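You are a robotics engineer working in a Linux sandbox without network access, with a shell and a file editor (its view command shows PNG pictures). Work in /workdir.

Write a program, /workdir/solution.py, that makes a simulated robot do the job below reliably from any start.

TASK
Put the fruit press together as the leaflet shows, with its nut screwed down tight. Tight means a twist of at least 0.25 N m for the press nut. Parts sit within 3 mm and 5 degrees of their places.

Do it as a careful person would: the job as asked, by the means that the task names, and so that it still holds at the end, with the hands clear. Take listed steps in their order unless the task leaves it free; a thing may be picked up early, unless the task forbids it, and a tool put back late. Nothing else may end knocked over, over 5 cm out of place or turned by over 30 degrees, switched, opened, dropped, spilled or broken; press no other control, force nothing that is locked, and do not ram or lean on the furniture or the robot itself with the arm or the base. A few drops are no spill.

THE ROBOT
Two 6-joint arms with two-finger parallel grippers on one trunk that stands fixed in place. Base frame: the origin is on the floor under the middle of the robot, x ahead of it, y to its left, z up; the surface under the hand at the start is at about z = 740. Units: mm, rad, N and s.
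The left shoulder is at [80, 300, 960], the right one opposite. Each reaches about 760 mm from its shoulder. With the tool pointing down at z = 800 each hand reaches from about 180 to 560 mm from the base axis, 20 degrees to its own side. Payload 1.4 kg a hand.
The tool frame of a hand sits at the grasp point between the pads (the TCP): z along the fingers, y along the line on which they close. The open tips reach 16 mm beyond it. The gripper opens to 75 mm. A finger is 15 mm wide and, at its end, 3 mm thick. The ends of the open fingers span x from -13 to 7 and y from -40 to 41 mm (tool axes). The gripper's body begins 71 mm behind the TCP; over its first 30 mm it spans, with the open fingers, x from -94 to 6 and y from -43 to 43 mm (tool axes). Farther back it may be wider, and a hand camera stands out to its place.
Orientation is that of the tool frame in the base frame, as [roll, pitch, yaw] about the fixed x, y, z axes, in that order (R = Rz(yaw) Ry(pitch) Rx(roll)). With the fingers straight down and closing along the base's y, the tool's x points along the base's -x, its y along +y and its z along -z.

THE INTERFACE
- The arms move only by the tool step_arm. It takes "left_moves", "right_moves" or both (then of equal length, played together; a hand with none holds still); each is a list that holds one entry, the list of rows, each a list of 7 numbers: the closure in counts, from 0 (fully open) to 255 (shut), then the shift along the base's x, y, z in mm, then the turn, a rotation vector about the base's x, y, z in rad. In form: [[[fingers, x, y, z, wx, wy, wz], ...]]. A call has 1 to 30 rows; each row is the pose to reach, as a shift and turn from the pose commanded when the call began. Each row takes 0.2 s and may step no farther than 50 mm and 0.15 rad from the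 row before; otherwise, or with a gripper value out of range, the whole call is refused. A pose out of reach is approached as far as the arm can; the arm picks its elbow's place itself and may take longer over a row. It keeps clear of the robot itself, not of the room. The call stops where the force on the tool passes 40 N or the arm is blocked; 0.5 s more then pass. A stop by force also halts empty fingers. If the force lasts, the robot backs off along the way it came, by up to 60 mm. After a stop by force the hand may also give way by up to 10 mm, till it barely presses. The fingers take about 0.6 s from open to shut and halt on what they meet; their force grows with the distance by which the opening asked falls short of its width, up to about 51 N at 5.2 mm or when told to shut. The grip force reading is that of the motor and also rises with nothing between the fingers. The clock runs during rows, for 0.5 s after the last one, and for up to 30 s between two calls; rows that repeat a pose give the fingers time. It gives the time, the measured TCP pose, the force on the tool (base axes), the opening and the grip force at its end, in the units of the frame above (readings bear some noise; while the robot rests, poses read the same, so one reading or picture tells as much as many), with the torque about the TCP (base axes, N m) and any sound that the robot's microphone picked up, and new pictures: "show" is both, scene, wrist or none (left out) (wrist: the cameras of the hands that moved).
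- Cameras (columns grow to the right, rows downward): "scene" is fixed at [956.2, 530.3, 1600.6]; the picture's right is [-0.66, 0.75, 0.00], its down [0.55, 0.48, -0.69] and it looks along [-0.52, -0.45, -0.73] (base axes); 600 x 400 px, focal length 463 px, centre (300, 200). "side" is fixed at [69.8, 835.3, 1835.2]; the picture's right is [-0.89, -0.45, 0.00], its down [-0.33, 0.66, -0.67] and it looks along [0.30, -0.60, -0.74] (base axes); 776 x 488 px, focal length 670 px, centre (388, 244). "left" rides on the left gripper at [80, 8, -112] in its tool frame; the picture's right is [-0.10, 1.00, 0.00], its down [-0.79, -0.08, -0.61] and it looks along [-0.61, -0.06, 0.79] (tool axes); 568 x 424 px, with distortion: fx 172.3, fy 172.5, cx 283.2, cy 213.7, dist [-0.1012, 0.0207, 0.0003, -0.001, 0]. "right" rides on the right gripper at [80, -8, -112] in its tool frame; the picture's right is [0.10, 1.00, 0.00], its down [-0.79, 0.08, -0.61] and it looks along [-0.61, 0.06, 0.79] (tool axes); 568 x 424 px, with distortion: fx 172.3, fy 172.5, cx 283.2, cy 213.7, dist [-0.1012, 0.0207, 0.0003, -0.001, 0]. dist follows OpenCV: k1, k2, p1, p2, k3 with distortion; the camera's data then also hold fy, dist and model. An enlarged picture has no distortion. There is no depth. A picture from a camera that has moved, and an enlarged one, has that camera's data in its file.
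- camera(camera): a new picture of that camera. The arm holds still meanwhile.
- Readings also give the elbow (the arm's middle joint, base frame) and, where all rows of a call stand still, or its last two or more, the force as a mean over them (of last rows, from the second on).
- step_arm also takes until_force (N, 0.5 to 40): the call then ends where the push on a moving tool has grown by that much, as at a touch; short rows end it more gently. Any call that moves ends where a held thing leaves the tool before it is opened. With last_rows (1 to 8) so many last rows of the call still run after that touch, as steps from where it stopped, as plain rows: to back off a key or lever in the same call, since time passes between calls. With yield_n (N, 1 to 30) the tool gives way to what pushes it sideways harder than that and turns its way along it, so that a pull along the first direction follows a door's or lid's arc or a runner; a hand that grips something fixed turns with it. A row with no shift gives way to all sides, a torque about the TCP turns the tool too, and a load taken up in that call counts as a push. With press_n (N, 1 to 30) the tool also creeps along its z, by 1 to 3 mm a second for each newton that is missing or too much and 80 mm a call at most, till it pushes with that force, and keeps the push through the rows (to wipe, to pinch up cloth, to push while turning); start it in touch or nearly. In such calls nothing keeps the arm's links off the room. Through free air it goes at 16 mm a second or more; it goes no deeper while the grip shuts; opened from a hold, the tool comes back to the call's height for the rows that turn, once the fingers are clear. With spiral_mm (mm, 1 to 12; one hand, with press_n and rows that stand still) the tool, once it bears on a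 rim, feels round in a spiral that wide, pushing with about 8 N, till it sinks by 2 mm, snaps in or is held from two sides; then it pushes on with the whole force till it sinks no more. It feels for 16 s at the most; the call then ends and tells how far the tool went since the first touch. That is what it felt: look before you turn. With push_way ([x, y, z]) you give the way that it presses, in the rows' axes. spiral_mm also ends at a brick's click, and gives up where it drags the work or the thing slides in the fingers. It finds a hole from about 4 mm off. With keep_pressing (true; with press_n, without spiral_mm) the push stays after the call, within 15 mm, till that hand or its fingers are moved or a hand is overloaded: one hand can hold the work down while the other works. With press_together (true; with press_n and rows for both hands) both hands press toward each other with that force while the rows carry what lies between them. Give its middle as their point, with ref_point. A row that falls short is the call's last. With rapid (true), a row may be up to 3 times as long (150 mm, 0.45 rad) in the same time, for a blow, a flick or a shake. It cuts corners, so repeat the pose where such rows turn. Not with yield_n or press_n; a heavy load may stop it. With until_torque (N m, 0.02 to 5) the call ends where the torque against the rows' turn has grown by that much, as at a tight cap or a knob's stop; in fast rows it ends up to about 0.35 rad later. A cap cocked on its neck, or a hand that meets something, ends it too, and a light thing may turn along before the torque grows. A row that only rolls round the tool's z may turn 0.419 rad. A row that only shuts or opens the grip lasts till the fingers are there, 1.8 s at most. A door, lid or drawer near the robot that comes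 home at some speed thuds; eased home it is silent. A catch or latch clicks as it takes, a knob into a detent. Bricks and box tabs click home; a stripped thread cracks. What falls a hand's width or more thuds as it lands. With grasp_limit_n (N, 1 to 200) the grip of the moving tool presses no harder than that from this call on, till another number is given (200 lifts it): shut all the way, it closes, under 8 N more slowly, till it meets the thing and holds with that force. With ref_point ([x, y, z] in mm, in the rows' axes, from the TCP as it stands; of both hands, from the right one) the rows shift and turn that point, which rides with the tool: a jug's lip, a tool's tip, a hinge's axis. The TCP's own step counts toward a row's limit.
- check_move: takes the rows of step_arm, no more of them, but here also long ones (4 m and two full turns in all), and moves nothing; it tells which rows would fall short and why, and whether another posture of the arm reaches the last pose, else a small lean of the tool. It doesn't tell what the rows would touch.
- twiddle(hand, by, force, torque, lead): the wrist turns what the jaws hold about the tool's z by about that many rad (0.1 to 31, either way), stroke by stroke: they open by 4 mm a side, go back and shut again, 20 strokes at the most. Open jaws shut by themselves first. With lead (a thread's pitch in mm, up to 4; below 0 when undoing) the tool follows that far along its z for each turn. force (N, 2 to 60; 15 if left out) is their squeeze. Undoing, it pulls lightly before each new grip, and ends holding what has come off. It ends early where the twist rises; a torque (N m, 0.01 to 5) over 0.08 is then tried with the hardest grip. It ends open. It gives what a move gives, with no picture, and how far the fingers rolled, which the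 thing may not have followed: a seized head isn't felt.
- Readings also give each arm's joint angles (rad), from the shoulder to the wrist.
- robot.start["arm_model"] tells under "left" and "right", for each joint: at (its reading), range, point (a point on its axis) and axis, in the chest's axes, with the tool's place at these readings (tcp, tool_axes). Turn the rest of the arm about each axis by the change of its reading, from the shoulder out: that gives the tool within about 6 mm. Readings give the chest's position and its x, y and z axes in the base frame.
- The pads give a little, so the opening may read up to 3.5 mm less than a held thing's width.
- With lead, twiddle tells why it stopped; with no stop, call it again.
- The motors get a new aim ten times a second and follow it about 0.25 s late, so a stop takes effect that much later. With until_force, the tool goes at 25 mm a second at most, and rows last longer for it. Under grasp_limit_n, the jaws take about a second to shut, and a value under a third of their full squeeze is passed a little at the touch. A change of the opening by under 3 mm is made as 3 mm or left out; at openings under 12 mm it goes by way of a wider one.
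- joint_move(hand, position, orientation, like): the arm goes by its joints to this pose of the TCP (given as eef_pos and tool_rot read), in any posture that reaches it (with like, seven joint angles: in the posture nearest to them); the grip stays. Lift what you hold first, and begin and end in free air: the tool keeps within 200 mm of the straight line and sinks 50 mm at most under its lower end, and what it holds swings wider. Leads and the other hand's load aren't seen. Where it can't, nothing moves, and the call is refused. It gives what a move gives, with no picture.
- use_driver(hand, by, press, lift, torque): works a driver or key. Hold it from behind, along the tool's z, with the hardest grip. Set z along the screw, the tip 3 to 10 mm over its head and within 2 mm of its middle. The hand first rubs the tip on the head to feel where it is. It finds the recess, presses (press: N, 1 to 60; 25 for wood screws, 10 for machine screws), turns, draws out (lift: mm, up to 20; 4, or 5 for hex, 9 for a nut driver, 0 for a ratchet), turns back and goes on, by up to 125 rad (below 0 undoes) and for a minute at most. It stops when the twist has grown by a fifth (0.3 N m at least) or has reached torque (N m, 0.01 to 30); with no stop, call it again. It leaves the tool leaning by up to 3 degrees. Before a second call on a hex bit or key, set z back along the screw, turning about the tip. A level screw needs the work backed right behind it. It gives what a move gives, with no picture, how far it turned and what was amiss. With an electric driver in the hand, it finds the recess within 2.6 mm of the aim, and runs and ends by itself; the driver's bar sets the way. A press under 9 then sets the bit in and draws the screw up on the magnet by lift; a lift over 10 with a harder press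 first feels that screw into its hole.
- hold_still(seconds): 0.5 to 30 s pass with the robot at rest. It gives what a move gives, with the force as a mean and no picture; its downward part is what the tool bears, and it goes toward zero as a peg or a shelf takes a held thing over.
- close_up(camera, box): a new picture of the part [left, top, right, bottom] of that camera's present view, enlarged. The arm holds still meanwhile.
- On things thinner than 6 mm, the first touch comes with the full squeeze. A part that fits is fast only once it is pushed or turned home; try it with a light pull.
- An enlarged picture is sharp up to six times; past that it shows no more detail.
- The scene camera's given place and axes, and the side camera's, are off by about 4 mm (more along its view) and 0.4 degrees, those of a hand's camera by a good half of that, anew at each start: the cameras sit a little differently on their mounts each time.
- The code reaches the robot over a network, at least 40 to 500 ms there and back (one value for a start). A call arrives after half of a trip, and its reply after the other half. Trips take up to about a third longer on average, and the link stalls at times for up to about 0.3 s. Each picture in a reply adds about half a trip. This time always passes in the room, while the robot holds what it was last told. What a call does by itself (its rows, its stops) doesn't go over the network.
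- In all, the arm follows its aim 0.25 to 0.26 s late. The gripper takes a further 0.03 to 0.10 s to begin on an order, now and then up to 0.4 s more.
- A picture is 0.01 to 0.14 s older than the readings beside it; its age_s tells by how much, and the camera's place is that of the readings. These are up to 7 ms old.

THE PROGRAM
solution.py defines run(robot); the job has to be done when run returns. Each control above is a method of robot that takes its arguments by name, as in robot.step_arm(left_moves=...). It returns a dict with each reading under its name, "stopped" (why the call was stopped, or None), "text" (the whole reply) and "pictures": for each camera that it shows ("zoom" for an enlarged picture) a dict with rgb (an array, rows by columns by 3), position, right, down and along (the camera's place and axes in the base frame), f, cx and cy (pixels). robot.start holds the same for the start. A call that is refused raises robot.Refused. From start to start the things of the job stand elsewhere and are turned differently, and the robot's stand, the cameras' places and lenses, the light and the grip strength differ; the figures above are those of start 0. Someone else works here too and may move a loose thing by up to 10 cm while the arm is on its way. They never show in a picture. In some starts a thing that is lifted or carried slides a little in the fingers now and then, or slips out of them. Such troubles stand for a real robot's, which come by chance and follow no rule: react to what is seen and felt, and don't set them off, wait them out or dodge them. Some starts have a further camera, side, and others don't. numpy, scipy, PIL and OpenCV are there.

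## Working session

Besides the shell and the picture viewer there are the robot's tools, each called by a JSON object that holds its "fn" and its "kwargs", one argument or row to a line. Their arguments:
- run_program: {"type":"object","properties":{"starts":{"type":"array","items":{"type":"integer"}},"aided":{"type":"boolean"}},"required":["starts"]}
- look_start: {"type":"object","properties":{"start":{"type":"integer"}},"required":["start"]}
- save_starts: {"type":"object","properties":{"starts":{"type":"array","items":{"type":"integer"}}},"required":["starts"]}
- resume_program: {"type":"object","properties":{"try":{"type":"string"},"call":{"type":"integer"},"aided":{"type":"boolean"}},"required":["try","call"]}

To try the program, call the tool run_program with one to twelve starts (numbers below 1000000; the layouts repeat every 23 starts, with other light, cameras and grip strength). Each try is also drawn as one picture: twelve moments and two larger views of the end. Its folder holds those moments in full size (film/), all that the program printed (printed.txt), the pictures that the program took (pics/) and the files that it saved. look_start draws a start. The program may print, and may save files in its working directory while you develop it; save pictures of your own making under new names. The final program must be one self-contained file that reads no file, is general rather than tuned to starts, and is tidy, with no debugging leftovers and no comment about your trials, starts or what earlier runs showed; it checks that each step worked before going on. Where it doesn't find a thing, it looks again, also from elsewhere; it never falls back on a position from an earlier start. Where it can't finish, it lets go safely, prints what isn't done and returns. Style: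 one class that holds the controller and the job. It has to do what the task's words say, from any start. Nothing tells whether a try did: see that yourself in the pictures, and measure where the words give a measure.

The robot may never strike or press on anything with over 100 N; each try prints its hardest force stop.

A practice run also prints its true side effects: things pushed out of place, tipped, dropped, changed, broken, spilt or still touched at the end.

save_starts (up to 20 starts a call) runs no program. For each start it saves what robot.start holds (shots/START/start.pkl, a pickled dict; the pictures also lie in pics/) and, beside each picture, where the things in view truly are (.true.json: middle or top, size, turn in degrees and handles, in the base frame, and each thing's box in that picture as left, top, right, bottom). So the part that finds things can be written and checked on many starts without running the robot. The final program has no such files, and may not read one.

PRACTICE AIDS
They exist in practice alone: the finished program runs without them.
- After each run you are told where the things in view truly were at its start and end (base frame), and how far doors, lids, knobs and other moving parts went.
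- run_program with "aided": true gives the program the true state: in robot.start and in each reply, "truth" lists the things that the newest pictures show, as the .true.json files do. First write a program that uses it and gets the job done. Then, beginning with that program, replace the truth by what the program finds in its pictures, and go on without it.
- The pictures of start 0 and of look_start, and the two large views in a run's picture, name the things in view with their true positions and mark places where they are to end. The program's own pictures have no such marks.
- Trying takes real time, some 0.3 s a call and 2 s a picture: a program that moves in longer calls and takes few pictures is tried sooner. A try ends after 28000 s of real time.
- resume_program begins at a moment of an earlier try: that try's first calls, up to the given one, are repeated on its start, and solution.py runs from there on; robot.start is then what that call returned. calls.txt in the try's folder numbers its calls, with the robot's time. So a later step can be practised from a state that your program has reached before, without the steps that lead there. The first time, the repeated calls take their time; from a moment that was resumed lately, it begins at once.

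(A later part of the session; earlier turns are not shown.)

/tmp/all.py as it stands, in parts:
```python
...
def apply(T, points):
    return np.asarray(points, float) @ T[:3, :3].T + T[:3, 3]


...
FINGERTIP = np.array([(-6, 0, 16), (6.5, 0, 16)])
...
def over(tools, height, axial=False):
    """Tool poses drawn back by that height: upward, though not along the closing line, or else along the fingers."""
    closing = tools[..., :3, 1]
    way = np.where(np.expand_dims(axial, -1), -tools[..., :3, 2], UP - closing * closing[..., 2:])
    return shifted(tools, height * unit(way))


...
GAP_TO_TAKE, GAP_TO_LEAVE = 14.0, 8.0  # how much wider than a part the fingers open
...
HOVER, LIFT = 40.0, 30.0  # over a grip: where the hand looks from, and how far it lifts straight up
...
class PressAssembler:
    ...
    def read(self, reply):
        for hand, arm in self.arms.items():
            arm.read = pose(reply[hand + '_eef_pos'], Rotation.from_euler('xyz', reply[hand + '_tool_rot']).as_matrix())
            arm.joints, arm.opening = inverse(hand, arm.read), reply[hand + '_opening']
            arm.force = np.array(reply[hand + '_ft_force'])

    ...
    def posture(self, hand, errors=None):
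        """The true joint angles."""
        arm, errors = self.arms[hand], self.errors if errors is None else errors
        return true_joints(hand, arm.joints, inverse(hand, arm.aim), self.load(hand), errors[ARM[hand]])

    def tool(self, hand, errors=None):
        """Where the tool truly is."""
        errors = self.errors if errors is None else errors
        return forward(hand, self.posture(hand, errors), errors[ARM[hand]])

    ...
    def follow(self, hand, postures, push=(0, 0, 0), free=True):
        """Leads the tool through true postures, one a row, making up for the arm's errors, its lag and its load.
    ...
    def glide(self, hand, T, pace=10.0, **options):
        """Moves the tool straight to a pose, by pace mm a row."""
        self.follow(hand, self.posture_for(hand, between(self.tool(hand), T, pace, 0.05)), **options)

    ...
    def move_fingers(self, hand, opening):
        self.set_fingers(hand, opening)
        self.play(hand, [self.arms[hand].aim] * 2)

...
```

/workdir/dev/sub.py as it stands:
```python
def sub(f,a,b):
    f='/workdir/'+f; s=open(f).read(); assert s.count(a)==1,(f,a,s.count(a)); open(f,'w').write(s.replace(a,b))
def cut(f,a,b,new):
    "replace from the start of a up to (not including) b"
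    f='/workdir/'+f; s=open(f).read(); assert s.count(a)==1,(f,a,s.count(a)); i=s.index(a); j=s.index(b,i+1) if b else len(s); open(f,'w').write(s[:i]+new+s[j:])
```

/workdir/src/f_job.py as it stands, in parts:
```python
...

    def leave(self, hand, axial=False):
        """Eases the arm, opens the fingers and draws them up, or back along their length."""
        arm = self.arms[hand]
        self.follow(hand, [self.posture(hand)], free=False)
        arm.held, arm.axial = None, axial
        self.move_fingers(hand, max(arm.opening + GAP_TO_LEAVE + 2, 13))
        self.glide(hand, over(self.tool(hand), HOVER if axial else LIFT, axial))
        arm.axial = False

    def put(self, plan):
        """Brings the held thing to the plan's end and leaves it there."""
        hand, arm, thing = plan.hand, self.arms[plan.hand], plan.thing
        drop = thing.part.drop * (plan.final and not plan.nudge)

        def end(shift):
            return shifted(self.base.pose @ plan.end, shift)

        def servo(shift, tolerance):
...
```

```bash
cd /workdir; cat src/d_vision.py; cat dev/wrap.py; cat dev/sub.py
```

```text
# ------------------------------------------------------------------------------------------------------ vision

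def new_view(picture):
    """A picture as a pinhole view: colours, lens and the camera's pose."""
    rgb, f = picture['rgb'], picture['f']
    centre = np.array([picture['cx'], picture['cy']]) - 0.5
    if picture.get('dist') is not None:
        lens, straight = (np.array([[f, 0, centre[0]], [0, fy, centre[1]], [0, 0, 1]]) for fy in (picture['fy'], f))
        rgb = cv2.undistort(rgb, lens, np.array(picture['dist'], float), None, straight)
    axes = Rotation.from_matrix(np.column_stack([picture['right'], picture['down'], picture['along']])).as_matrix()
    return SimpleNamespace(rgb=cv2.GaussianBlur(rgb.astype(np.float32), (0, 0), 0.7), f=f, centre=centre,
                           size=np.array(rgb.shape[1::-1]), camera=pose(picture['position'], axes), slopes={},
                           screens=[])


def project(view, points):
    P = apply(inv(view.camera), points)
    return view.centre + view.f * P[..., :2] / np.maximum(P[..., 2:], 1e-3), P[..., 2]


def sample(image, uv):
    flat = uv.reshape(-1, 2).astype(np.float32)
    padded = np.vstack([flat, np.zeros((1000 - len(flat) % 1000, 2), np.float32)]).reshape(-1, 1000, 2)
    got = cv2.remap(image, padded, None, cv2.INTER_LINEAR, borderMode=cv2.BORDER_REPLICATE)
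    return got.reshape(-1, *image.shape[2:])[:len(flat)].reshape(uv.shape[:-1] + image.shape[2:])


def first_hits(view, rays, shapes):
    """Distance, face normal and look of what the view's rays meet first: the bench, an arm or a (shape, pose) pair."""
    eye = view.camera[:3, 3]
    reach = (BENCH_Z - eye[2]) / np.minimum(rays[:, 2], -1e-6)
    normal, look = np.tile(UP, (len(rays), 1)), np.full(len(rays), BENCH)
    for shape, T in shapes + view.screens:
        t, n, seen = cast(shape, (eye - T[:3, 3]) @ T[:3, :3], rays @ T[:3, :3])
        nearer = t < reach
        reach[nearer], normal[nearer], look[nearer] = t[nearer], n[nearer] @ T[:3, :3].T, seen[nearer]
    return reach, normal, look


def visible_edges(view, shape, T, others):
    """The marks of a shape at T that the view shows among other (shape, pose) pairs, each with its place in the
    picture, the way out across it, and the change of colour to be expected that way."""
    eye, R = view.camera[:3, 3], T[:3, :3]
    marks, looks = marks_from(shape, apply(inv(T), eye))
    P, tangent, n1, n2 = apply(T, marks[:, 0]), marks[:, 1] @ R.T, marks[:, 2] @ R.T, marks[:, 3] @ R.T
    ray = unit(P - eye)
    f1, f2 = -(n1 * ray).sum(1), -(n2 * ray).sum(1)
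    swap = (f2 > f1)[:, None]
    n1, n2, f1, f2 = np.where(swap, n2, n1), np.where(swap, n1, n2), np.maximum(f1, f2), np.minimum(f1, f2)
    uv, depth = project(view, P)
    keep = (f1 > 0.02) & (depth > 20) & (uv > 4).all(1) & (uv < view.size - 5).all(1)
    keep &= (np.abs((tangent * ray).sum(1)) < 0.97) & (((n1 * n2).sum(1) < 0.8) | (f2 < 0))
    index = np.nonzero(keep)[0]
    P, uv, tangent, n1, n2, f2, ray, looks = (a[keep] for a in (P, uv, tangent, n1, n2, f2, ray, looks))
    beyond = np.cross(tangent, n1)
    across = unit(np.cross(tangent, ray))
    across *= np.sign((across * beyond).sum(1) * (beyond * n2).sum(1))[:, None]
    aim = P + 0.5 * np.where((f2 > 0)[:, None], unit(n1 + n2), across) - eye
    reach, normal, look = first_hits(view, unit(aim), [(shape, T)] + others)
    crease = f2 > 0.03
    normal[crease], look[crease] = n2[crease], looks[crease]
    change = LOOKS[look] - LOOKS[looks]
    change[:, 0] += 0.6 * (np.maximum(normal[:, 2], -0.3) - np.maximum(n1[:, 2], -0.3))
    strength = np.sqrt(change ** 2 @ TRUST)
    hidden = (reach < np.linalg.norm(aim, axis=1) - np.where(crease, 0.3, 1.6)) & (look != BENCH)
    keep = ~hidden & (strength > 0.2)
    index, P, uv, across, tangent, change, strength = (a[keep] for a in (index, P, uv, across, tangent, change, strength))
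    way = unit(project(view, P + 0.5 * tangent)[0] - uv)[:, ::-1] * [1, -1]
    way *= np.sign((way * (project(view, P + 0.5 * across)[0] - uv)).sum(1, keepdims=True))
    return SimpleNamespace(index=index, local=marks[index, 0], uv=uv, way=way,
                           weights=change * TRUST / (strength * (0.1 + 0.15 * strength))[:, None])


def pixel_motion(view, points, origin):
    """How points move in the picture (n x 2 x 6) when they are twisted about the origin."""
    Q = apply(inv(view.camera), points)
    slant = np.concatenate([np.tile(np.eye(2), (len(Q), 1, 1)), -(Q[:, :2] / Q[:, 2:])[..., None]], 2)
    shift = slant @ view.camera[:3, :3].T * (view.f / Q[:, 2])[:, None, None]
    return np.concatenate([shift, np.cross((points - origin)[:, None], shift)], 2)


def edge_peaks(view, edges, span):
    """Places within span pixels across each edge that show its change of colour, and how well (0 to 1)."""
    way = edges.way[:, None]
    line = edges.uv[:, None] + np.arange(-span - 2, span + 3)[:, None] * way
    colours = sum(sample(view.rgb, line + s * way[..., ::-1] * [1, -1]) for s in (-2, 0, 2)) / 3
    mean = cv2.blur(colours, (13, 1), borderType=cv2.BORDER_REPLICATE)[:, 1:-1] + 12
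    slope = np.einsum('nkc,nc->nk', (colours[:, 2:] - colours[:, :-2]) / mean, edges.weights @ CHANNELS)
    a, b, c = slope[:, :-2], slope[:, 1:-1], slope[:, 2:]
    places = np.arange(-span, span + 1) + np.clip(0.5 * (a - c) / np.minimum(a - 2 * b + c, -1e-6), -0.5, 0.5)
    return places, np.where((b >= a) & (b > c) & (b > 0.15), b ** 2 / (b ** 2 + 0.5), 0)


def nearest_peaks(places, scores, expected, spread):
    weights = scores * np.exp(-0.5 * ((places - expected[:, None]) / spread) ** 2)
    total = weights.sum(1)
    return (weights * places).sum(1) / np.maximum(total, 1e-9), total / (total + 0.15)


def agreement(view, edges, uv, blur):
    """For each placing uv (placings x marks x 2) of the edges, how well the blurred picture bears them out."""
    if blur not in view.slopes:
        shades = cv2.GaussianBlur(np.log(view.rgb + 12) @ CHANNELS.T.astype(np.float32), (0, 0), blur)
        view.slopes[blur] = [cv2.Sobel(shades, -1, 1 - k, k) * (blur / 8) for k in (0, 1)]
    slope = sum(np.einsum('pnc,nc->pn', sample(view.slopes[blur][k], uv), edges.weights * edges.way[:, k:k + 1])
                for k in (0, 1))
    slope = np.maximum(slope, 0) ** 2
    return (slope / (slope + 0.5)).mean(1)


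def thinned(edges, most):
    keep = np.linspace(0, len(edges.uv) - 1, min(most, len(edges.uv))).astype(int)
    return SimpleNamespace(**{key: value[keep] for key, value in vars(edges).items()})


def rough_fit(views, shape, T, cov, others):
    """The likeliest pose of a shape within its doubt, by trying many in ever narrower rounds."""
    root = np.linalg.cholesky(cov)
    seen = [(view, thinned(visible_edges(view, shape, T, others), 200)) for view in views]
    seen = [(view, e, pixel_motion(view, apply(T, e.local), T[:3, 3]) @ root) for view, e in seen if len(e.uv) > 5]
    if not seen:
        return T
    pixels = np.concatenate([motion.reshape(-1, 6) for _, _, motion in seen])
    power, ways = np.linalg.eigh(pixels.T @ pixels * 2 / len(pixels))
    power = np.sqrt(np.maximum(power, 1e-9))
    rng = np.random.default_rng(0)
    best = np.zeros((1, 6))
    for blur, reach in ((8, np.inf), (4, 8), (2, 4)) if power.max() > 16 else ((4, np.inf), (2, 4)):
        draws = rng.normal(size=(3000 if reach == np.inf else 1200, 6)) * np.minimum(1.3, reach / power) @ ways.T
        draws = np.vstack([best, best[rng.integers(len(best), size=len(draws))] + draws])
        scores = sum(agreement(view, e, e.uv + np.einsum('nak,pk->pna', motion, draws), blur)
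                     for view, e, motion in seen) / len(seen) - 0.003 * (draws ** 2).sum(1)
        best = draws[np.argsort(-scores)[:20]]
    return twist(T, root @ best[0])


def fit(views, shape, prior, cov, others, rough=True):
    """Fits a shape to the edges in the views. Gives its pose, what the edges tell about that pose (information), the
    share of its marks that they bear out (support) and the count of those in view."""
    T = rough_fit(views, shape, prior, cov, others) if rough else prior
    stiffness = np.linalg.inv(cov)
    information, support = np.zeros((6, 6)), np.zeros(0)
    for span, spreads in ((12, (5, 4, 3)), (7, (3, 2, 2)), (4, (1.5, 1.2, 1.2, 1.2))):
        seen = [(view, visible_edges(view, shape, T, others)) for view in views]
        seen = [(view, e, edge_peaks(view, e, span)) for view, e in seen if len(e.uv) > 3]
        for spread in np.repeat(spreads, 2) if seen else ():
            rows, misses, support = [], [], []
            for view, e, peaks in seen:
                points = apply(T, e.local)
                expected = ((project(view, points)[0] - e.uv) * e.way).sum(1)
                found, weight = nearest_peaks(*peaks, expected, spread)
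                rows.append(np.einsum('na,nak->nk', e.way, pixel_motion(view, points, T[:3, 3])))
                misses.append(found - expected)
                support.append(weight)
            rows, misses, support = np.vstack(rows), np.concatenate(misses), np.concatenate(support)
            weighted = rows.T * support / (2 * spread) ** 2
            information = weighted @ rows
            T = twist(T, np.linalg.solve(information + stiffness, 1.3 * weighted @ misses - stiffness @ offset(T, prior)))
    return SimpleNamespace(pose=T, information=information, support=support.sum() / (len(support) + 3),
                           count=len(support))


def in_frame(view, points):
    uv, depth = project(view, points)
    return (depth > 20) & (uv > 0).all(-1) & (uv < view.size).all(-1)


def colour_match(view, shape, T, shifts):
    """For each shift of a shape, the share of its solids at which the view shows their colour."""
    probes = slice(None, None, len(shape.looks) // 12 + 1)
    tints = LOOKS[shape.looks, 1:][probes]
    seen = sample(view.tints, project(view, apply(T, packed(shape)[1][probes]) + shifts[:, None])[0])
    return (np.linalg.norm(seen - tints, axis=2) < np.maximum(0.65 * np.linalg.norm(tints, axis=1), 0.22)).mean(1)


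def search(views, part, rest, places, most):
    """Likely poses of a part that rests (a pose on the bench) at any turn near one of the places, the best first."""
    count = int(np.ceil(2 * np.pi * part.size / part.turns / 15))
    cells = np.unique(places // 180, axis=0, return_inverse=True)[1].ravel()
    for view in views:
        view.tints = cv2.blur(np.log(view.rgb + 8) @ CHANNELS[1:].T.astype(np.float32), (3, 3))
        view.tints -= np.median(sample(view.tints, project(view, places)[0]), 0).clip(-0.15, 0.15)
    found = []
    for cell, yaw in product(np.unique(cells), 2 * np.pi / part.turns * np.arange(count) / count):
        T, shifts = standing(yaw=yaw) @ rest, places[cells == cell]
        scores = np.zeros(len(shifts))
        for view in views:
            match = colour_match(view, part.shape, T, shifts) * in_frame(view, apply(T, part.middle) + shifts)
            keep = match > 0.55
            if keep.any():
                near = shifts[keep].mean(0)
                edges = thinned(visible_edges(view, part.shape, shifted(T, near), []), 90)
                if len(edges.uv) > 10:
                    blur = np.clip(round(4 * view.f / np.linalg.norm(near - view.camera[:3, 3])), 2, 8)
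                    uv = project(view, apply(T, edges.local) + shifts[keep][:, None])[0]
                    scores[keep] += agreement(view, edges, uv, blur) * match[keep]
        found += [(scores[i], shifted(T, shifts[i])) for i in np.argsort(-scores)[:6] if scores[i] > 0]
    return distinct(part, [T for _, T in sorted(found, key=lambda item: -item[0])], most)


def colour_gauge(view, part, others):
    """A function that tells for sets of points how much better (-1 to 1) a part there would explain the view's
    colours than the known things do."""
    pixels = np.mgrid[1:view.size[0] - 1:3, 1:view.size[1] - 1:3].transpose(1, 2, 0)
    flat = pixels.reshape(-1, 2)
    reach, _, look = first_hits(view, unit(level((flat - view.centre) / view.f, 1)) @ view.camera[:3, :3].T, others)
    shades = np.log(sample(cv2.blur(view.rgb, (3, 3)), flat) + 8) @ CHANNELS.T
    shades -= np.median(shades - LOOKS[look], 0)
    own, known, weights = LOOKS[part.shape.looks[0]], LOOKS[look], TRUST * [0.5, 1, 1]
    gain = np.minimum((shades - known) ** 2 @ weights, 1) - (shades - own) ** 2 @ weights
    gain = (gain / (np.minimum((own - known) ** 2 @ weights, 1) + 0.2)).clip(-1, 1)

    def gauge(points):
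        cells = np.moveaxis(project(view, points)[0] // 3, -1, 0).clip(-1, 1000).astype(int)
        index = np.ravel_multi_index(cells, pixels.shape[:2], 'clip')
        shown = in_frame(view, points) & (np.linalg.norm(points - view.camera[:3, 3], axis=-1) < reach[index] + 2)
        return (gain[index] * shown).mean(-1)

    return gauge


def search_tumbled(gauge, part, places, most):
    """Likely poses of a part in any attitude over the places, by a colour gauge, the best first."""
    rng = np.random.default_rng(0)
    points = np.vstack([places + height * UP for height in range(4, 170, 6)])
    points = points[np.argsort(-gauge(points[:, None]))[:400]]
    R = Rotation.random(8000, random_state=0).as_matrix()
    middles = rng.choice(points, len(R)) + np.einsum('nab,nb->na', R, part.middle - rng.choice(part.core, len(R)))

    def scores(middles, R):
        core = middles[..., None, :] + (part.core - part.middle) @ np.swapaxes(R, -1, -2)
        return gauge(core) - np.maximum(BENCH_Z - core[..., 2].min(-1), 0) / 50

    keep = np.argsort(-scores(middles, R))[:40]
    middles, R = middles[keep], R[keep]
    for spread in np.geomspace(8, 1, 12):
        steps = rng.normal(size=(2, 40, 50, 3)) * spread * np.linspace(0, 1, 50)[:, None]
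        middles = middles[:, None] + steps[0]
        R = Rotation.from_rotvec(steps[1].reshape(-1, 3) / 20).as_matrix().reshape(40, 50, 3, 3) @ R[:, None]
        best = np.arange(40), scores(middles, R).argmax(1)
        middles, R = middles[best], R[best]
    return distinct(part, pose(middles - R @ part.middle, R)[np.argsort(-scores(middles, R))], most)


def likeness(part, T, S):
    """Of the poses in which a part looks as it does at T, the one nearest to S."""
    likes = T @ part.likes
    return likes[np.argmax((likes[:, :3, :3] * S[:3, :3]).sum((1, 2)))]


def apart(part, T, S):
    """The twist of a part's middle from the pose S to T, or to its likeness."""
    return offset(likeness(part, T, S) @ pose(part.middle), S @ pose(part.middle))


def distinct(part, poses, most):
    chosen = []
    for T in poses:
        if len(chosen) < most and all(np.linalg.norm(apart(part, T, S) * [1, 1, 1, 50, 50, 50]) > 16 for S in chosen):
            chosen.append(T)
    return chosen


# ======================================================================== dev wrapper
import pickle, time, traceback, os, sys
np.set_printoptions(precision=2, suppress=True, linewidth=200)
_D = SimpleNamespace(log=None, t0=time.time(), clock=0, n=0, depth=0, job=None, truth=[], quiet=0, rec=None, last=None)
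_NAMES = {id(v.shape): k for k, v in list(globals().items()) if hasattr(v, 'shape') and hasattr(v, 'skin')}


def say(*a):
    print('%6.1f %5.0f ' % (_D.clock, time.time() - _D.t0) + ' ' * _D.depth, *a, file=_D.log, flush=True)


def _p(T):
    return '[%.1f %.1f %.1f y%.1f t%.1f]' % (*T[:3, 3], np.degrees(yaw_of(T)), np.degrees(tilt_of(T)))


def _x(x):
    return '[%.1f %.1f %.1f | %.1f %.1f %.1f]' % (*x[:3], *np.degrees(x[3:]))


def _s(a):
    if isinstance(a, np.ndarray) and a.shape == (4, 4): return _p(a)
    if isinstance(a, np.ndarray): return str(a.ravel()) if a.size < 7 else '<%s>' % (a.shape,)
    if hasattr(a, 'merit') and hasattr(a, 'come'): return '{%s %s merit %.2f w%d/%d lean %.0f pad %s %s -> %s%s}' % (a.thing.part.name, a.hand, a.merit, a.thing.part.grips.widths[a.grip], a.thing.part.grips.spans[a.grip], np.degrees(np.arctan2(-a.come[2, 0], -a.come[2, 2])), apply(a.come, PAD).round(), _p(a.start), _p(a.end), (' NUDGE' if a.nudge else '') if a.final else ' RELAY' if not a.onward else ' HANDOVER')
    if hasattr(a, 'merit'): return 'ways'
    if hasattr(a, 'part'): return a.part.name + _p(a.pose)
    if hasattr(a, 'skin'): return a.name
    if hasattr(a, 'rgb'): return 'v%d' % a.number
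    if isinstance(a, (list, tuple)): return '(' + ' '.join(map(_s, a[:6])) + ')'
    if isinstance(a, (float, np.floating)): return '%.2f' % a
    if isinstance(a, (str, int, bool, np.bool_, type(None))): return str(a)
    if isinstance(a, SimpleNamespace) and not hasattr(a, 'planes'): return '{' + ' '.join(k + '=' + _s(v) for k, v in vars(a).items()) + '}'
    return '.'


class _Robot:
    def __init__(s, robot): s.robot, s.start, s.Refused, s.calls = robot, robot.start, robot.Refused, 0

    def __getattr__(s, name):
        def call(**kw):
            r = getattr(s.robot, name)(**kw); s.calls += 1
            _D.clock = r.get('clock', _D.clock); _D.last = r
            if r.get('truth'): _D.truth = r['truth']
            extra = [l for l in r['text'].split('\n') if not l.strip().startswith(('stops so far', 'left_', 'right_', 'clock', 'chest', 'truth', 'left joints', 'right joints'))]
            if name != 'close_up' and (r.get('stopped') or any(extra)): say('ROBOT', name, r.get('stopped'), extra)
            return r
        return call


def _draw(view, shape, T, others, text):
    im = (255 * (view.rgb / 255) ** 0.7).astype(np.uint8)
    E = visible_edges(view, shape, T, others)
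    if len(E.uv):
        for uv, w, g in zip(E.uv, E.way, nearest_peaks(*edge_peaks(view, E, 4), np.zeros(len(E.uv)), 1.2)[1]):
            t = w[::-1] * [1, -1]
            cv2.line(im, tuple(np.rint((uv - t) * 16).astype(int)), tuple(np.rint((uv + t) * 16).astype(int)), (0, 255, 255) if g > .4 else (255, 0, 255), 1, cv2.LINE_AA, 4)
    cv2.putText(im, text, (3, 30), 0, .5, (255, 255, 0))
    return im[..., ::-1]


_TRUTH = {'STAVE': 'oak stave', 'PLATE': 'half plate', 'BLOCK': 'press block', 'HOOP': 'steel hoop', 'COLLAR': 'thrust collar'}


def _truth(name, T):
    near = [t for t in _D.truth if t['name'] == _TRUTH.get(name)]
    if not near: return ''
    c = apply(T, {'STAVE': [0, 0, 50], 'PLATE': [29.5, 0, 21], 'BLOCK': [0, 0, 33], 'HOOP': [0, 0, 11.5], 'COLLAR': [0, 0, 8]}[name])
    t = min(near, key=lambda t: np.linalg.norm(c - t['centre']))
    return 'TRUE-EST %s yaw %s tilt %s' % (np.array(t['centre']) - c, t['yaw'], t['tilt'])


_fit = fit


def fit(views, shape, prior, cov, others, *a, **kw):
    f = _fit(views, shape, prior, cov, others, *a, **kw)
    if not _D.quiet:
        name = _NAMES.get(id(shape), 'shape%d' % len(shape.looks))
        say('fit', name, _s(views), 'sup %.2f n %d' % (f.support, f.count), _x(offset(f.pose, prior)), _p(f.pose), _truth(name, f.pose))
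        for v in views: cv2.imwrite('fits/%03d_%s.jpg' % (v.number, name), _draw(v, shape, f.pose, others, '%s %.2f' % (name, f.support)))
        pickle.dump(('fit', name, [(v.number, v.camera) for v in views], prior, cov, [(_NAMES.get(id(s)), T) for s, T in others], f.pose, f.support), _D.rec); _D.rec.flush()
    return f


def _wrap(name, quiet=False, result=True):
    if not hasattr(PressAssembler, name): return
    inner = getattr(PressAssembler, name)

    def outer(self, *a, **kw):
        say(name, *map(_s, a), *(k + '=' + _s(v) for k, v in kw.items())); _D.depth += 1; _D.quiet += quiet
        try: r = inner(self, *a, **kw)
        except RuntimeError as e:
            if not hasattr(e, 'said'): say('TROUBLE', e); e.said = True
            raise
        finally: _D.depth -= 1; _D.quiet -= quiet
        if r is not None and result: say(' ->', _s(r))
        return r
    setattr(PressAssembler, name, outer)


_look, _follow = PressAssembler.look, PressAssembler.follow


def _dev_look(self, camera, points):
    v = _look(self, camera, points); _D.n += 1; v.number = _D.n
    pic = dict(_D.last['pictures']['zoom']); pic['rgb'] = cv2.imencode('.png', pic['rgb'])[1]
    pickle.dump(('view', v.number, camera, pic, v.camera, {h: (a.opening, self.tool(h)) for h, a in self.arms.items()}), _D.rec); _D.rec.flush()
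    return v


def _dev_follow(self, hand, postures, *a, **kw):
    q0 = self.posture(hand)
    try: return _follow(self, hand, postures, *a, **kw)
    finally:
        arm = self.arms[hand]; T = self.tool_for(hand, postures[-1]); pt = arm.hold[:3, 3] if arm.held else PAD
        say('.', 'call', self.robot.calls, hand[0], len(postures), 'miss', apply(self.tool(hand), pt) - apply(T, pt), 'F', arm.force, 'open %.1f' % arm.opening)
        pickle.dump(('move', hand, q0, np.array(postures), self.posture(hand), inverse(hand, arm.aim), arm.joints, arm.force, _D.last[hand + '_moment'], self.load(hand), kw), _D.rec)


PressAssembler.look, PressAssembler.follow = _dev_look, _dev_follow
for _n in 'park calibrate learn_fingers survey travel do_step choose take put examine_hold lower jiggle leave hunt free_hands audit shove unload tighten strain crank choose_crank'.split(): _wrap(_n)
_wrap('find', quiet=True); _wrap('find_base', quiet=True)
_make_out = PressAssembler.make_out


def _dev_make_out(self, thing, views, places, guesses):
    pickle.dump(('make_out', self.things.index(thing), [(v.number, v.camera) for v in views], places, guesses, _state(self), [t.lost for t in self.things]), _D.rec); _D.rec.flush()
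    _D.quiet += 1
    try: r = _make_out(self, thing, views, places, guesses)
    finally: _D.quiet -= 1
    say('make_out', thing.part.name, _s(views), r, _p(thing.pose), 'truth', [(t['centre'], t['yaw'], t['tilt']) for t in _D.truth if t['name'] == _TRUTH.get(_NAMES[id(thing.part.shape)]) and (thing.part is not STAVE or t['tilt'] > 3)])
    if r: fit(views, self.with_contents(thing).shape, thing.pose, doubt(1, 1, 0.01, 0.01), self.shapes(thing, *self.contents(thing)), False)
    return r


PressAssembler.make_out = _dev_make_out


def _state(job):
    return dict(errors=job.errors, cov=job.cov, mounts=job.mounts, working=job.working, bias={h: a.bias for h, a in job.arms.items()},
                aim={h: a.aim for h, a in job.arms.items()}, closure={h: a.closure for h, a in job.arms.items()}, calls=job.robot.calls, bench=job.bench,
                things=[(_NAMES[id(t.part.shape)], t.pose, t.placed) for t in job.things],
                held={h: ([t is a.held for t in job.things].index(True), a.hold, a.width) for h, a in job.arms.items() if a.held})


def _restore(job, st):
    job.errors, job.cov, job.mounts, job.working = st['errors'], st['cov'], st['mounts'], st['working']
    if not isinstance(job.working, set): job.working = {job.working} - {None}
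    job.things = [Thing(globals()[n], T, p) for n, T, p in st['things']]; job.base = job.things[0]
    for h, a in job.arms.items(): a.bias, a.aim, a.closure, a.astray = st['bias'][h], st['aim'][h], st['closure'][h], False
    if job.cov[33, 33] > 1e-3:
        for h in SIDE:
            r = np.arange(69)[ARM[h]][REST]; job.errors[r] = 0; job.cov[r] = 0; job.cov[:, r] = 0; job.cov[r, r] = ARM_SPREAD[REST] ** 2
    job.robot.calls = st['calls']; job.bench = st['bench']
    for h, (i, hold, width) in st.get('held', {}).items(): job.arms[h].held, job.arms[h].hold, job.arms[h].first_hold, job.arms[h].width = job.things[i], hold, hold, width


def mark(job, name):
    pickle.dump(_state(job), open('states/%s.pkl' % name, 'wb')); say('=== MARK', name, 'after call', job.robot.calls)


if hasattr(PressAssembler, 'do_step'):
    _do_step = PressAssembler.do_step

    def _dev_step(self):
        number = len(STEPS) - len(self.open_steps())
        pickle.dump(_state(self), open('states/%02d.pkl' % number, 'wb')); say('=== STEP', number, 'after call', self.robot.calls)
        return _do_step(self)
    PressAssembler.do_step = _dev_step


def _main(job):
    job.assemble()


def run(robot):
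    _D.log = open('log.txt', 'w'); _D.rec = open('rec.pkl', 'wb'); _D.t0 = time.time()
    for d in ('fits', 'states'): os.makedirs(d, exist_ok=True)
    if 'scene' not in robot.start['pictures'] or 'left' not in robot.start['pictures']:
        robot.start['pictures'].update(pickle.load(open(_FROM + '/states/pictures.pkl', 'rb')))
    pickle.dump({k: v for k, v in robot.start['pictures'].items() if k != 'zoom'}, open('states/pictures.pkl', 'wb'))
    _D.job = job = PressAssembler(_Robot(robot)); _D.last = robot.start
    try: _main(job)
    except Exception: say(traceback.format_exc()); print(traceback.format_exc()[-300:])
    pickle.dump(_state(job), open('states/end.pkl', 'wb')); say('END cpu %.0f' % time.process_time())
def sub(f,a,b):
    f='/workdir/'+f; s=open(f).read(); assert s.count(a)==1,(f,a,s.count(a)); open(f,'w').write(s.replace(a,b))
def cut(f,a,b,new):
    "replace from the start of a up to (not including) b"
    f='/workdir/'+f; s=open(f).read(); assert s.count(a)==1,(f,a,s.count(a)); i=s.index(a); j=s.index(b,i+1) if b else len(s); open(f,'w').write(s[:i]+new+s[j:])
```

```bash
cd /workdir; cp -r src src_ctx11; python - <<'E'
exec(open('dev/sub.py').read())
cut('src/f_job.py','    def leave(self, hand, axial=False):','    def put(self, plan):','''    def leave(self, hand, axial=False):
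        """Eases the arm, opens the fingers and draws them up clear of the thing, or back along their length."""
        arm = self.arms[hand]
        self.follow(hand, [self.posture(hand)], free=False)
        depth = apply(arm.held.pose, arm.held.part.skin)[:, 2].max() - apply(self.tool(hand), FINGERTIP)[:, 2].min()
        arm.held, arm.axial = None, axial
        self.move_fingers(hand, max(arm.opening + GAP_TO_LEAVE + 2, 13))
        self.glide(hand, over(self.tool(hand), HOVER if axial else max(LIFT, 1.25 * depth), axial))
        arm.axial = False

''')
E
cat dev/pl.py; cat dev/multi.py; awk 'length>120' src/*.py | wc -l; grep -n "lambda item\|lambda option" src/*.py
```

```text
# plan all steps offline for the known layouts
exec(open('/workdir/dev/off.py').read())
RUNS={}
for d in sorted(glob.glob('/workdir/runs/02[2-9]_start*')+glob.glob('/workdir/runs/03*_start*')):
    if os.path.exists(d+'/states/00.pkl'): RUNS[int(d.split('start')[1])%23]=os.path.basename(d)
for lay,run in sorted(RUNS.items()):
    if len(sys.argv)>1 and str(lay) not in sys.argv[1:]: continue
    job=job_of(run,'00'); out=[]; t=time.time()
    for n,(part,place) in enumerate(STEPS):
        s=''
        for _ in range(4):
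            loose=[x for x in job.things if x.part is part and not x.placed]
            try: plan=job.choose(loose,[p for o,p in STEPS[n:] if o is part])
            except RuntimeError: s+='X'; break
            s+='%s%.1f'%(plan.hand[0],plan.merit); job.working={plan.hand}
            plan.thing.pose=job.base.pose@plan.end
            if plan.final: plan.thing.placed=True; break
        out.append(s)
    print('%2d'%lay,' '.join(out),'%.0fs'%(time.time()-t),flush=True)
# python dev/multi.py LAST RUN:NAME:k ... [+extra.py]: a solution that resumes each run at the k-th make_out of that part, and goes on for one step
exec(open('/workdir/dev/au.py').read().split("\nif __name__")[0])
import re
table={}; extra=[a[1:] for a in sys.argv if a[0]=='+']
for a in sys.argv[2:]:
    if a[0]=='+': continue
    run,name,k=a.split(':')
    rs=[r for r in records(run) if r[0]=='make_out' and r[5]['things'][r[1]][0]==name]
    r=rs[int(k)]; st=dict(r[5],lost=r[1]); f='/workdir/runs/%s/states/m%s%s.pkl'%(run,name,k); pickle.dump(st,open(f,'wb'))
    line=[l for l in open('/workdir/runs/%s/calls.txt'%run) if re.match(r'\s*%d\b'%st['calls'],l)][0]
    print(run,'call',st['calls'],line.strip()[:70])
    table[float(re.findall(r'\d+\.\d+',line)[0])]=(run,f)
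open('/tmp/res.py','w').write('''

_TABLE = %r
_run0 = run


def run(robot):
    global _FROM, _FILE
    name, _FILE = _TABLE[min(_TABLE, key=lambda c: abs(c - robot.start['clock']))]
    _FROM = '/workdir/runs/' + name
    _run0(robot)


def _main(job):
    st = pickle.load(open(_FILE, 'rb')); _restore(job, st)
    t = job.things[st['lost']]; t.lost = t.moved = True
    for u in job.things:
        if u is t or is_fallen(u): u.moved, u.failures = True, (SimpleNamespace(side=0, come=pose()),)
    last = max(i for i, (part, place) in enumerate(STEPS) if any(u.placed and u.part is part and job.sits(u, place, 8) for u in job.things)) if any(u.placed for u in job.things) else -1
    for part, place in job.open_steps():
        i = [p is place for _, p in STEPS].index(True)
        if i < last: del STEPS[i]; last -= 1
    for _ in range(%d): job.do_step()
    for h in list(job.working): job.park(h)
'''%(table,int(sys.argv[1])))
os.system('/workdir/dev/build.sh /tmp/res.py '+' '.join(extra))
23
src/d_vision.py:200:    return distinct(part, [T for _, T in sorted(found, key=lambda item: -item[0])], most)
src/e_job.py:236:        for bound, cost, corners in sorted(options, key=lambda option: option[0])[:150]:
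src/e_job.py:393:        for support, T in sorted(fits, key=lambda item: -item[0]):
```

```bash
cd /workdir; grep -n "take \|put \|leave\|shove\|TROUBLE\|STEP" runs/036_start78/log.txt | cut -c1-220 | head -60
```

```text
1:   0.0     0  === STEP 2 after call 209
14: 404.7    18   take {block right merit 3.90 w24/38 lean 30 pad [ 0. 34. 52.] [603.0 -275.0 740.0 y101.0 t0.0] -> [0.0 25.5 67.0 y90.0 t0.0]}
22: 421.7    34   put {block right merit 3.90 w24/38 lean 30 pad [ 0. 34. 52.] [603.0 -275.0 740.0 y101.0 t0.0] -> [0.0 25.5 67.0 y90.0 t0.0]}
38: 432.1    51    leave right
44: 435.4    57  === STEP 3 after call 234
47: 435.4    58    shove block[681.9 -149.8 751.4 y75.0 t89.7]
57: 452.0    75    TROUBLE no hand could bring the block to its place from where it was
78: 471.9   104    shove block[693.6 -119.2 751.4 y54.3 t89.8]
87: 490.9   121    TROUBLE no hand could bring the block to its place from where it was
109: 508.9   149   take {block right merit 2.67 w66/75 lean 95 pad [-2.  0. 33.] [723.6 -105.5 751.5 y42.2 t89.9] -> [-156.9 -153.5 40.1 y60.3 t90.0] RELAY}
119: 528.2   165   put {block right merit 2.67 w66/75 lean 95 pad [-2.  0. 33.] [723.6 -105.5 751.5 y42.2 t89.9] -> [-156.9 -153.5 40.1 y60.3 t90.0] RELAY}
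130: 541.7   182    leave right
135: 545.0   186   take {block right merit 3.55 w24/38 lean 40 pad [  0. -23.  53.] [418.8 -234.6 780.1 y60.0 t90.0] -> [0.0 -25.5 67.0 y-90.0 t0.0]}
140: 561.7   208    TROUBLE the block is not where it was
162: 583.5   238   take {block right merit 3.36 w66/75 lean 80 pad [-2.  0. 33.] [413.6 -214.5 752.3 y119.9 t90.2] -> [-165.3 -191.8 40.1 y-29.7 t90.0] RELAY}
170: 599.8   249   put {block right merit 3.36 w66/75 lean 80 pad [-2.  0. 33.] [413.6 -214.5 752.3 y119.9 t90.2] -> [-165.3 -191.8 40.1 y-29.7 t90.0] RELAY}
180: 611.7   264    leave right
185: 615.1   268   take {block right merit 3.90 w24/38 lean 30 pad [ 0. 34. 52.] [386.2 -182.7 780.1 y-30.0 t90.0] -> [0.0 -25.5 67.0 y90.0 t0.0]}
190: 634.2   291    TROUBLE the block is not where it was
212: 657.7   321   take {block right merit 3.26 w66/75 lean 70 pad [-1. 15. 33.] [419.0 -188.2 752.0 y-13.2 t90.4] -> [-161.6 -123.6 40.1 y90.3 t90.0] RELAY}
220: 675.4   336   put {block right merit 3.26 w66/75 lean 70 pad [-1. 15. 33.] [419.0 -188.2 752.0 y-13.2 t90.4] -> [-161.6 -123.6 40.1 y90.3 t90.0] RELAY}
230: 687.2   351    leave right
235: 690.4   354   take {block left merit 3.26 w24/38 lean 50 pad [  0. -23.  53.] [423.3 -171.9 780.1 y90.0 t90.0] -> [0.0 -25.5 67.0 y-90.0 t0.0]}
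245: 710.5   370   put {block left merit 3.26 w24/38 lean 50 pad [  0. -23.  53.] [423.3 -171.9 780.1 y90.0 t90.0] -> [0.0 -25.5 67.0 y-90.0 t0.0]}
269: 732.2   399    leave left
```

```bash
cd /workdir; awk 'length>120 {print FILENAME":"FNR": "length": "$0}' src/*.py; python -m pyflakes --version; python -m pycodestyle --version; python -m flake8 --version
```

```text
src/b_solid.py:161: 121:                              [nr * np.cos(a - b), nr * np.sin(a - b), nz], [nr * np.cos(a + b), nr * np.sin(a + b), nz]])
src/c_parts.py:16: 126:     rings = [level(rect(back, front, opening / 2 + inner, opening / 2 + outer), z) for z, back, front, inner, outer in FINGER]
src/c_parts.py:18: 125:     finger = join([plain(finger), only_marks(finger, (np.abs(finger.marks[:, 1, 2]) > 0.1) & (finger.marks[:, 0, 2] > -30))])
src/c_parts.py:151: 123:                  around(join([plain(foot), only_marks(foot, foot.marks[:, 0, 0] > 110)]), 3), drum(8.16, FLOOR, 99.6, RED),
src/c_parts.py:169: 121:     return join([box(-101.8, 101.8, -30, 30, 0, 7, PINE, step=4)] + [box(a, b, -30, 30, 7, 27.4, PINE) for a, b in ends])
src/c_parts.py:179: 122:     return join([plain(lip), only_marks(lip, shown), plain(lathe([(75.2, 0), (77.2, 0), (77.2, 20), (75.2, 20)], STEEL))])
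src/d_vision.py:69: 122:     index, P, uv, across, tangent, change, strength = (a[keep] for a in (index, P, uv, across, tangent, change, strength))
src/d_vision.py:160: 122:             T = twist(T, np.linalg.solve(information + stiffness, 1.3 * weighted @ misses - stiffness @ offset(T, prior)))
src/e_job.py:172: 123:         """Glides to a pose again and again, till a point in the tool's frame has got there. Tells whether it came near."""
src/e_job.py:245: 125:         pace = np.minimum(1.6 * self.hazard(hand, way[None])[1][0], 12 + 0.5 * np.minimum(gone, gone[-1] - gone)).clip(8, 42)
src/e_job.py:331: 130:             errors = self.errors + self.cov @ J.T @ np.linalg.solve(spread, offset(found.pose, here) + J @ (errors - self.errors))
src/e_job.py:426: 124:         for distance, slant, swing in ((330, 0.6, 0), (300, 0.5, 0.7), (280, 0.8, -0.7), (300, 0.4, -0.3), (350, 0.8, 0.3)):
src/f_job.py:67: 122:                     if self.make_out(thing, views, places, [thing.pose, self.base.pose @ place, *self.free_slots(thing)]):
src/f_job.py:91: 123:         clear = np.where((spare > 0.03) & (np.abs(rise[:, 1]) < (0.75 if opening else 1)) & (rise[:, 2] < -0.1), 5.0, -1.0)
src/f_job.py:94: 122:             clear[fine] = np.minimum(clear[fine], clearance(*arm_balls(hand, q[fine], way[fine], balls), obstacles, 5, 4))
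src/f_job.py:114: 129:                          lambda tools, grip: [over(tools, height, grips.axial[grip] | bool(giver)) for height in (0, 20, HOVER)],
src/f_job.py:138: 121:                                end=inv(self.base.pose) @ leaves.poses[side, grip], final=False, nudge=False, onward=None)
src/f_job.py:189: 125:                     giver = arm_obstacles(first.hand, self.posture_for(first.hand, tool), tool, grips.widths[first.grip] + 4)
src/f_job.py:247: 123:             free = (np.minimum.accumulate(clear) > min(clear[0] - 2, 4)) & (clear > 4) & (inland > min(inland[0] - 15, 20))
src/f_job.py:292: 121:         """Grips a thing. Takes it over if the other hand holds it out; else lifts it, unless it is only to be nudged."""
src/f_job.py:342: 121:         """Measures how the held thing lies in the fingers. If wary, it believes only in a slide that is plain to see."""
src/f_job.py:468: 121:         """The tool with its fingertips at the nut's bar, by those angles round from the side that faces away from it."""
src/f_job.py:484: 131:             tools = np.vstack([self.crank_poses(option[0], nut, option[1], np.linspace(0.35, 4.5, 15), rise) for rise in (-4, 30)])
python3.13: No module named pyflakes
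python3.13: No module named pycodestyle
python3.13: No module named flake8
```

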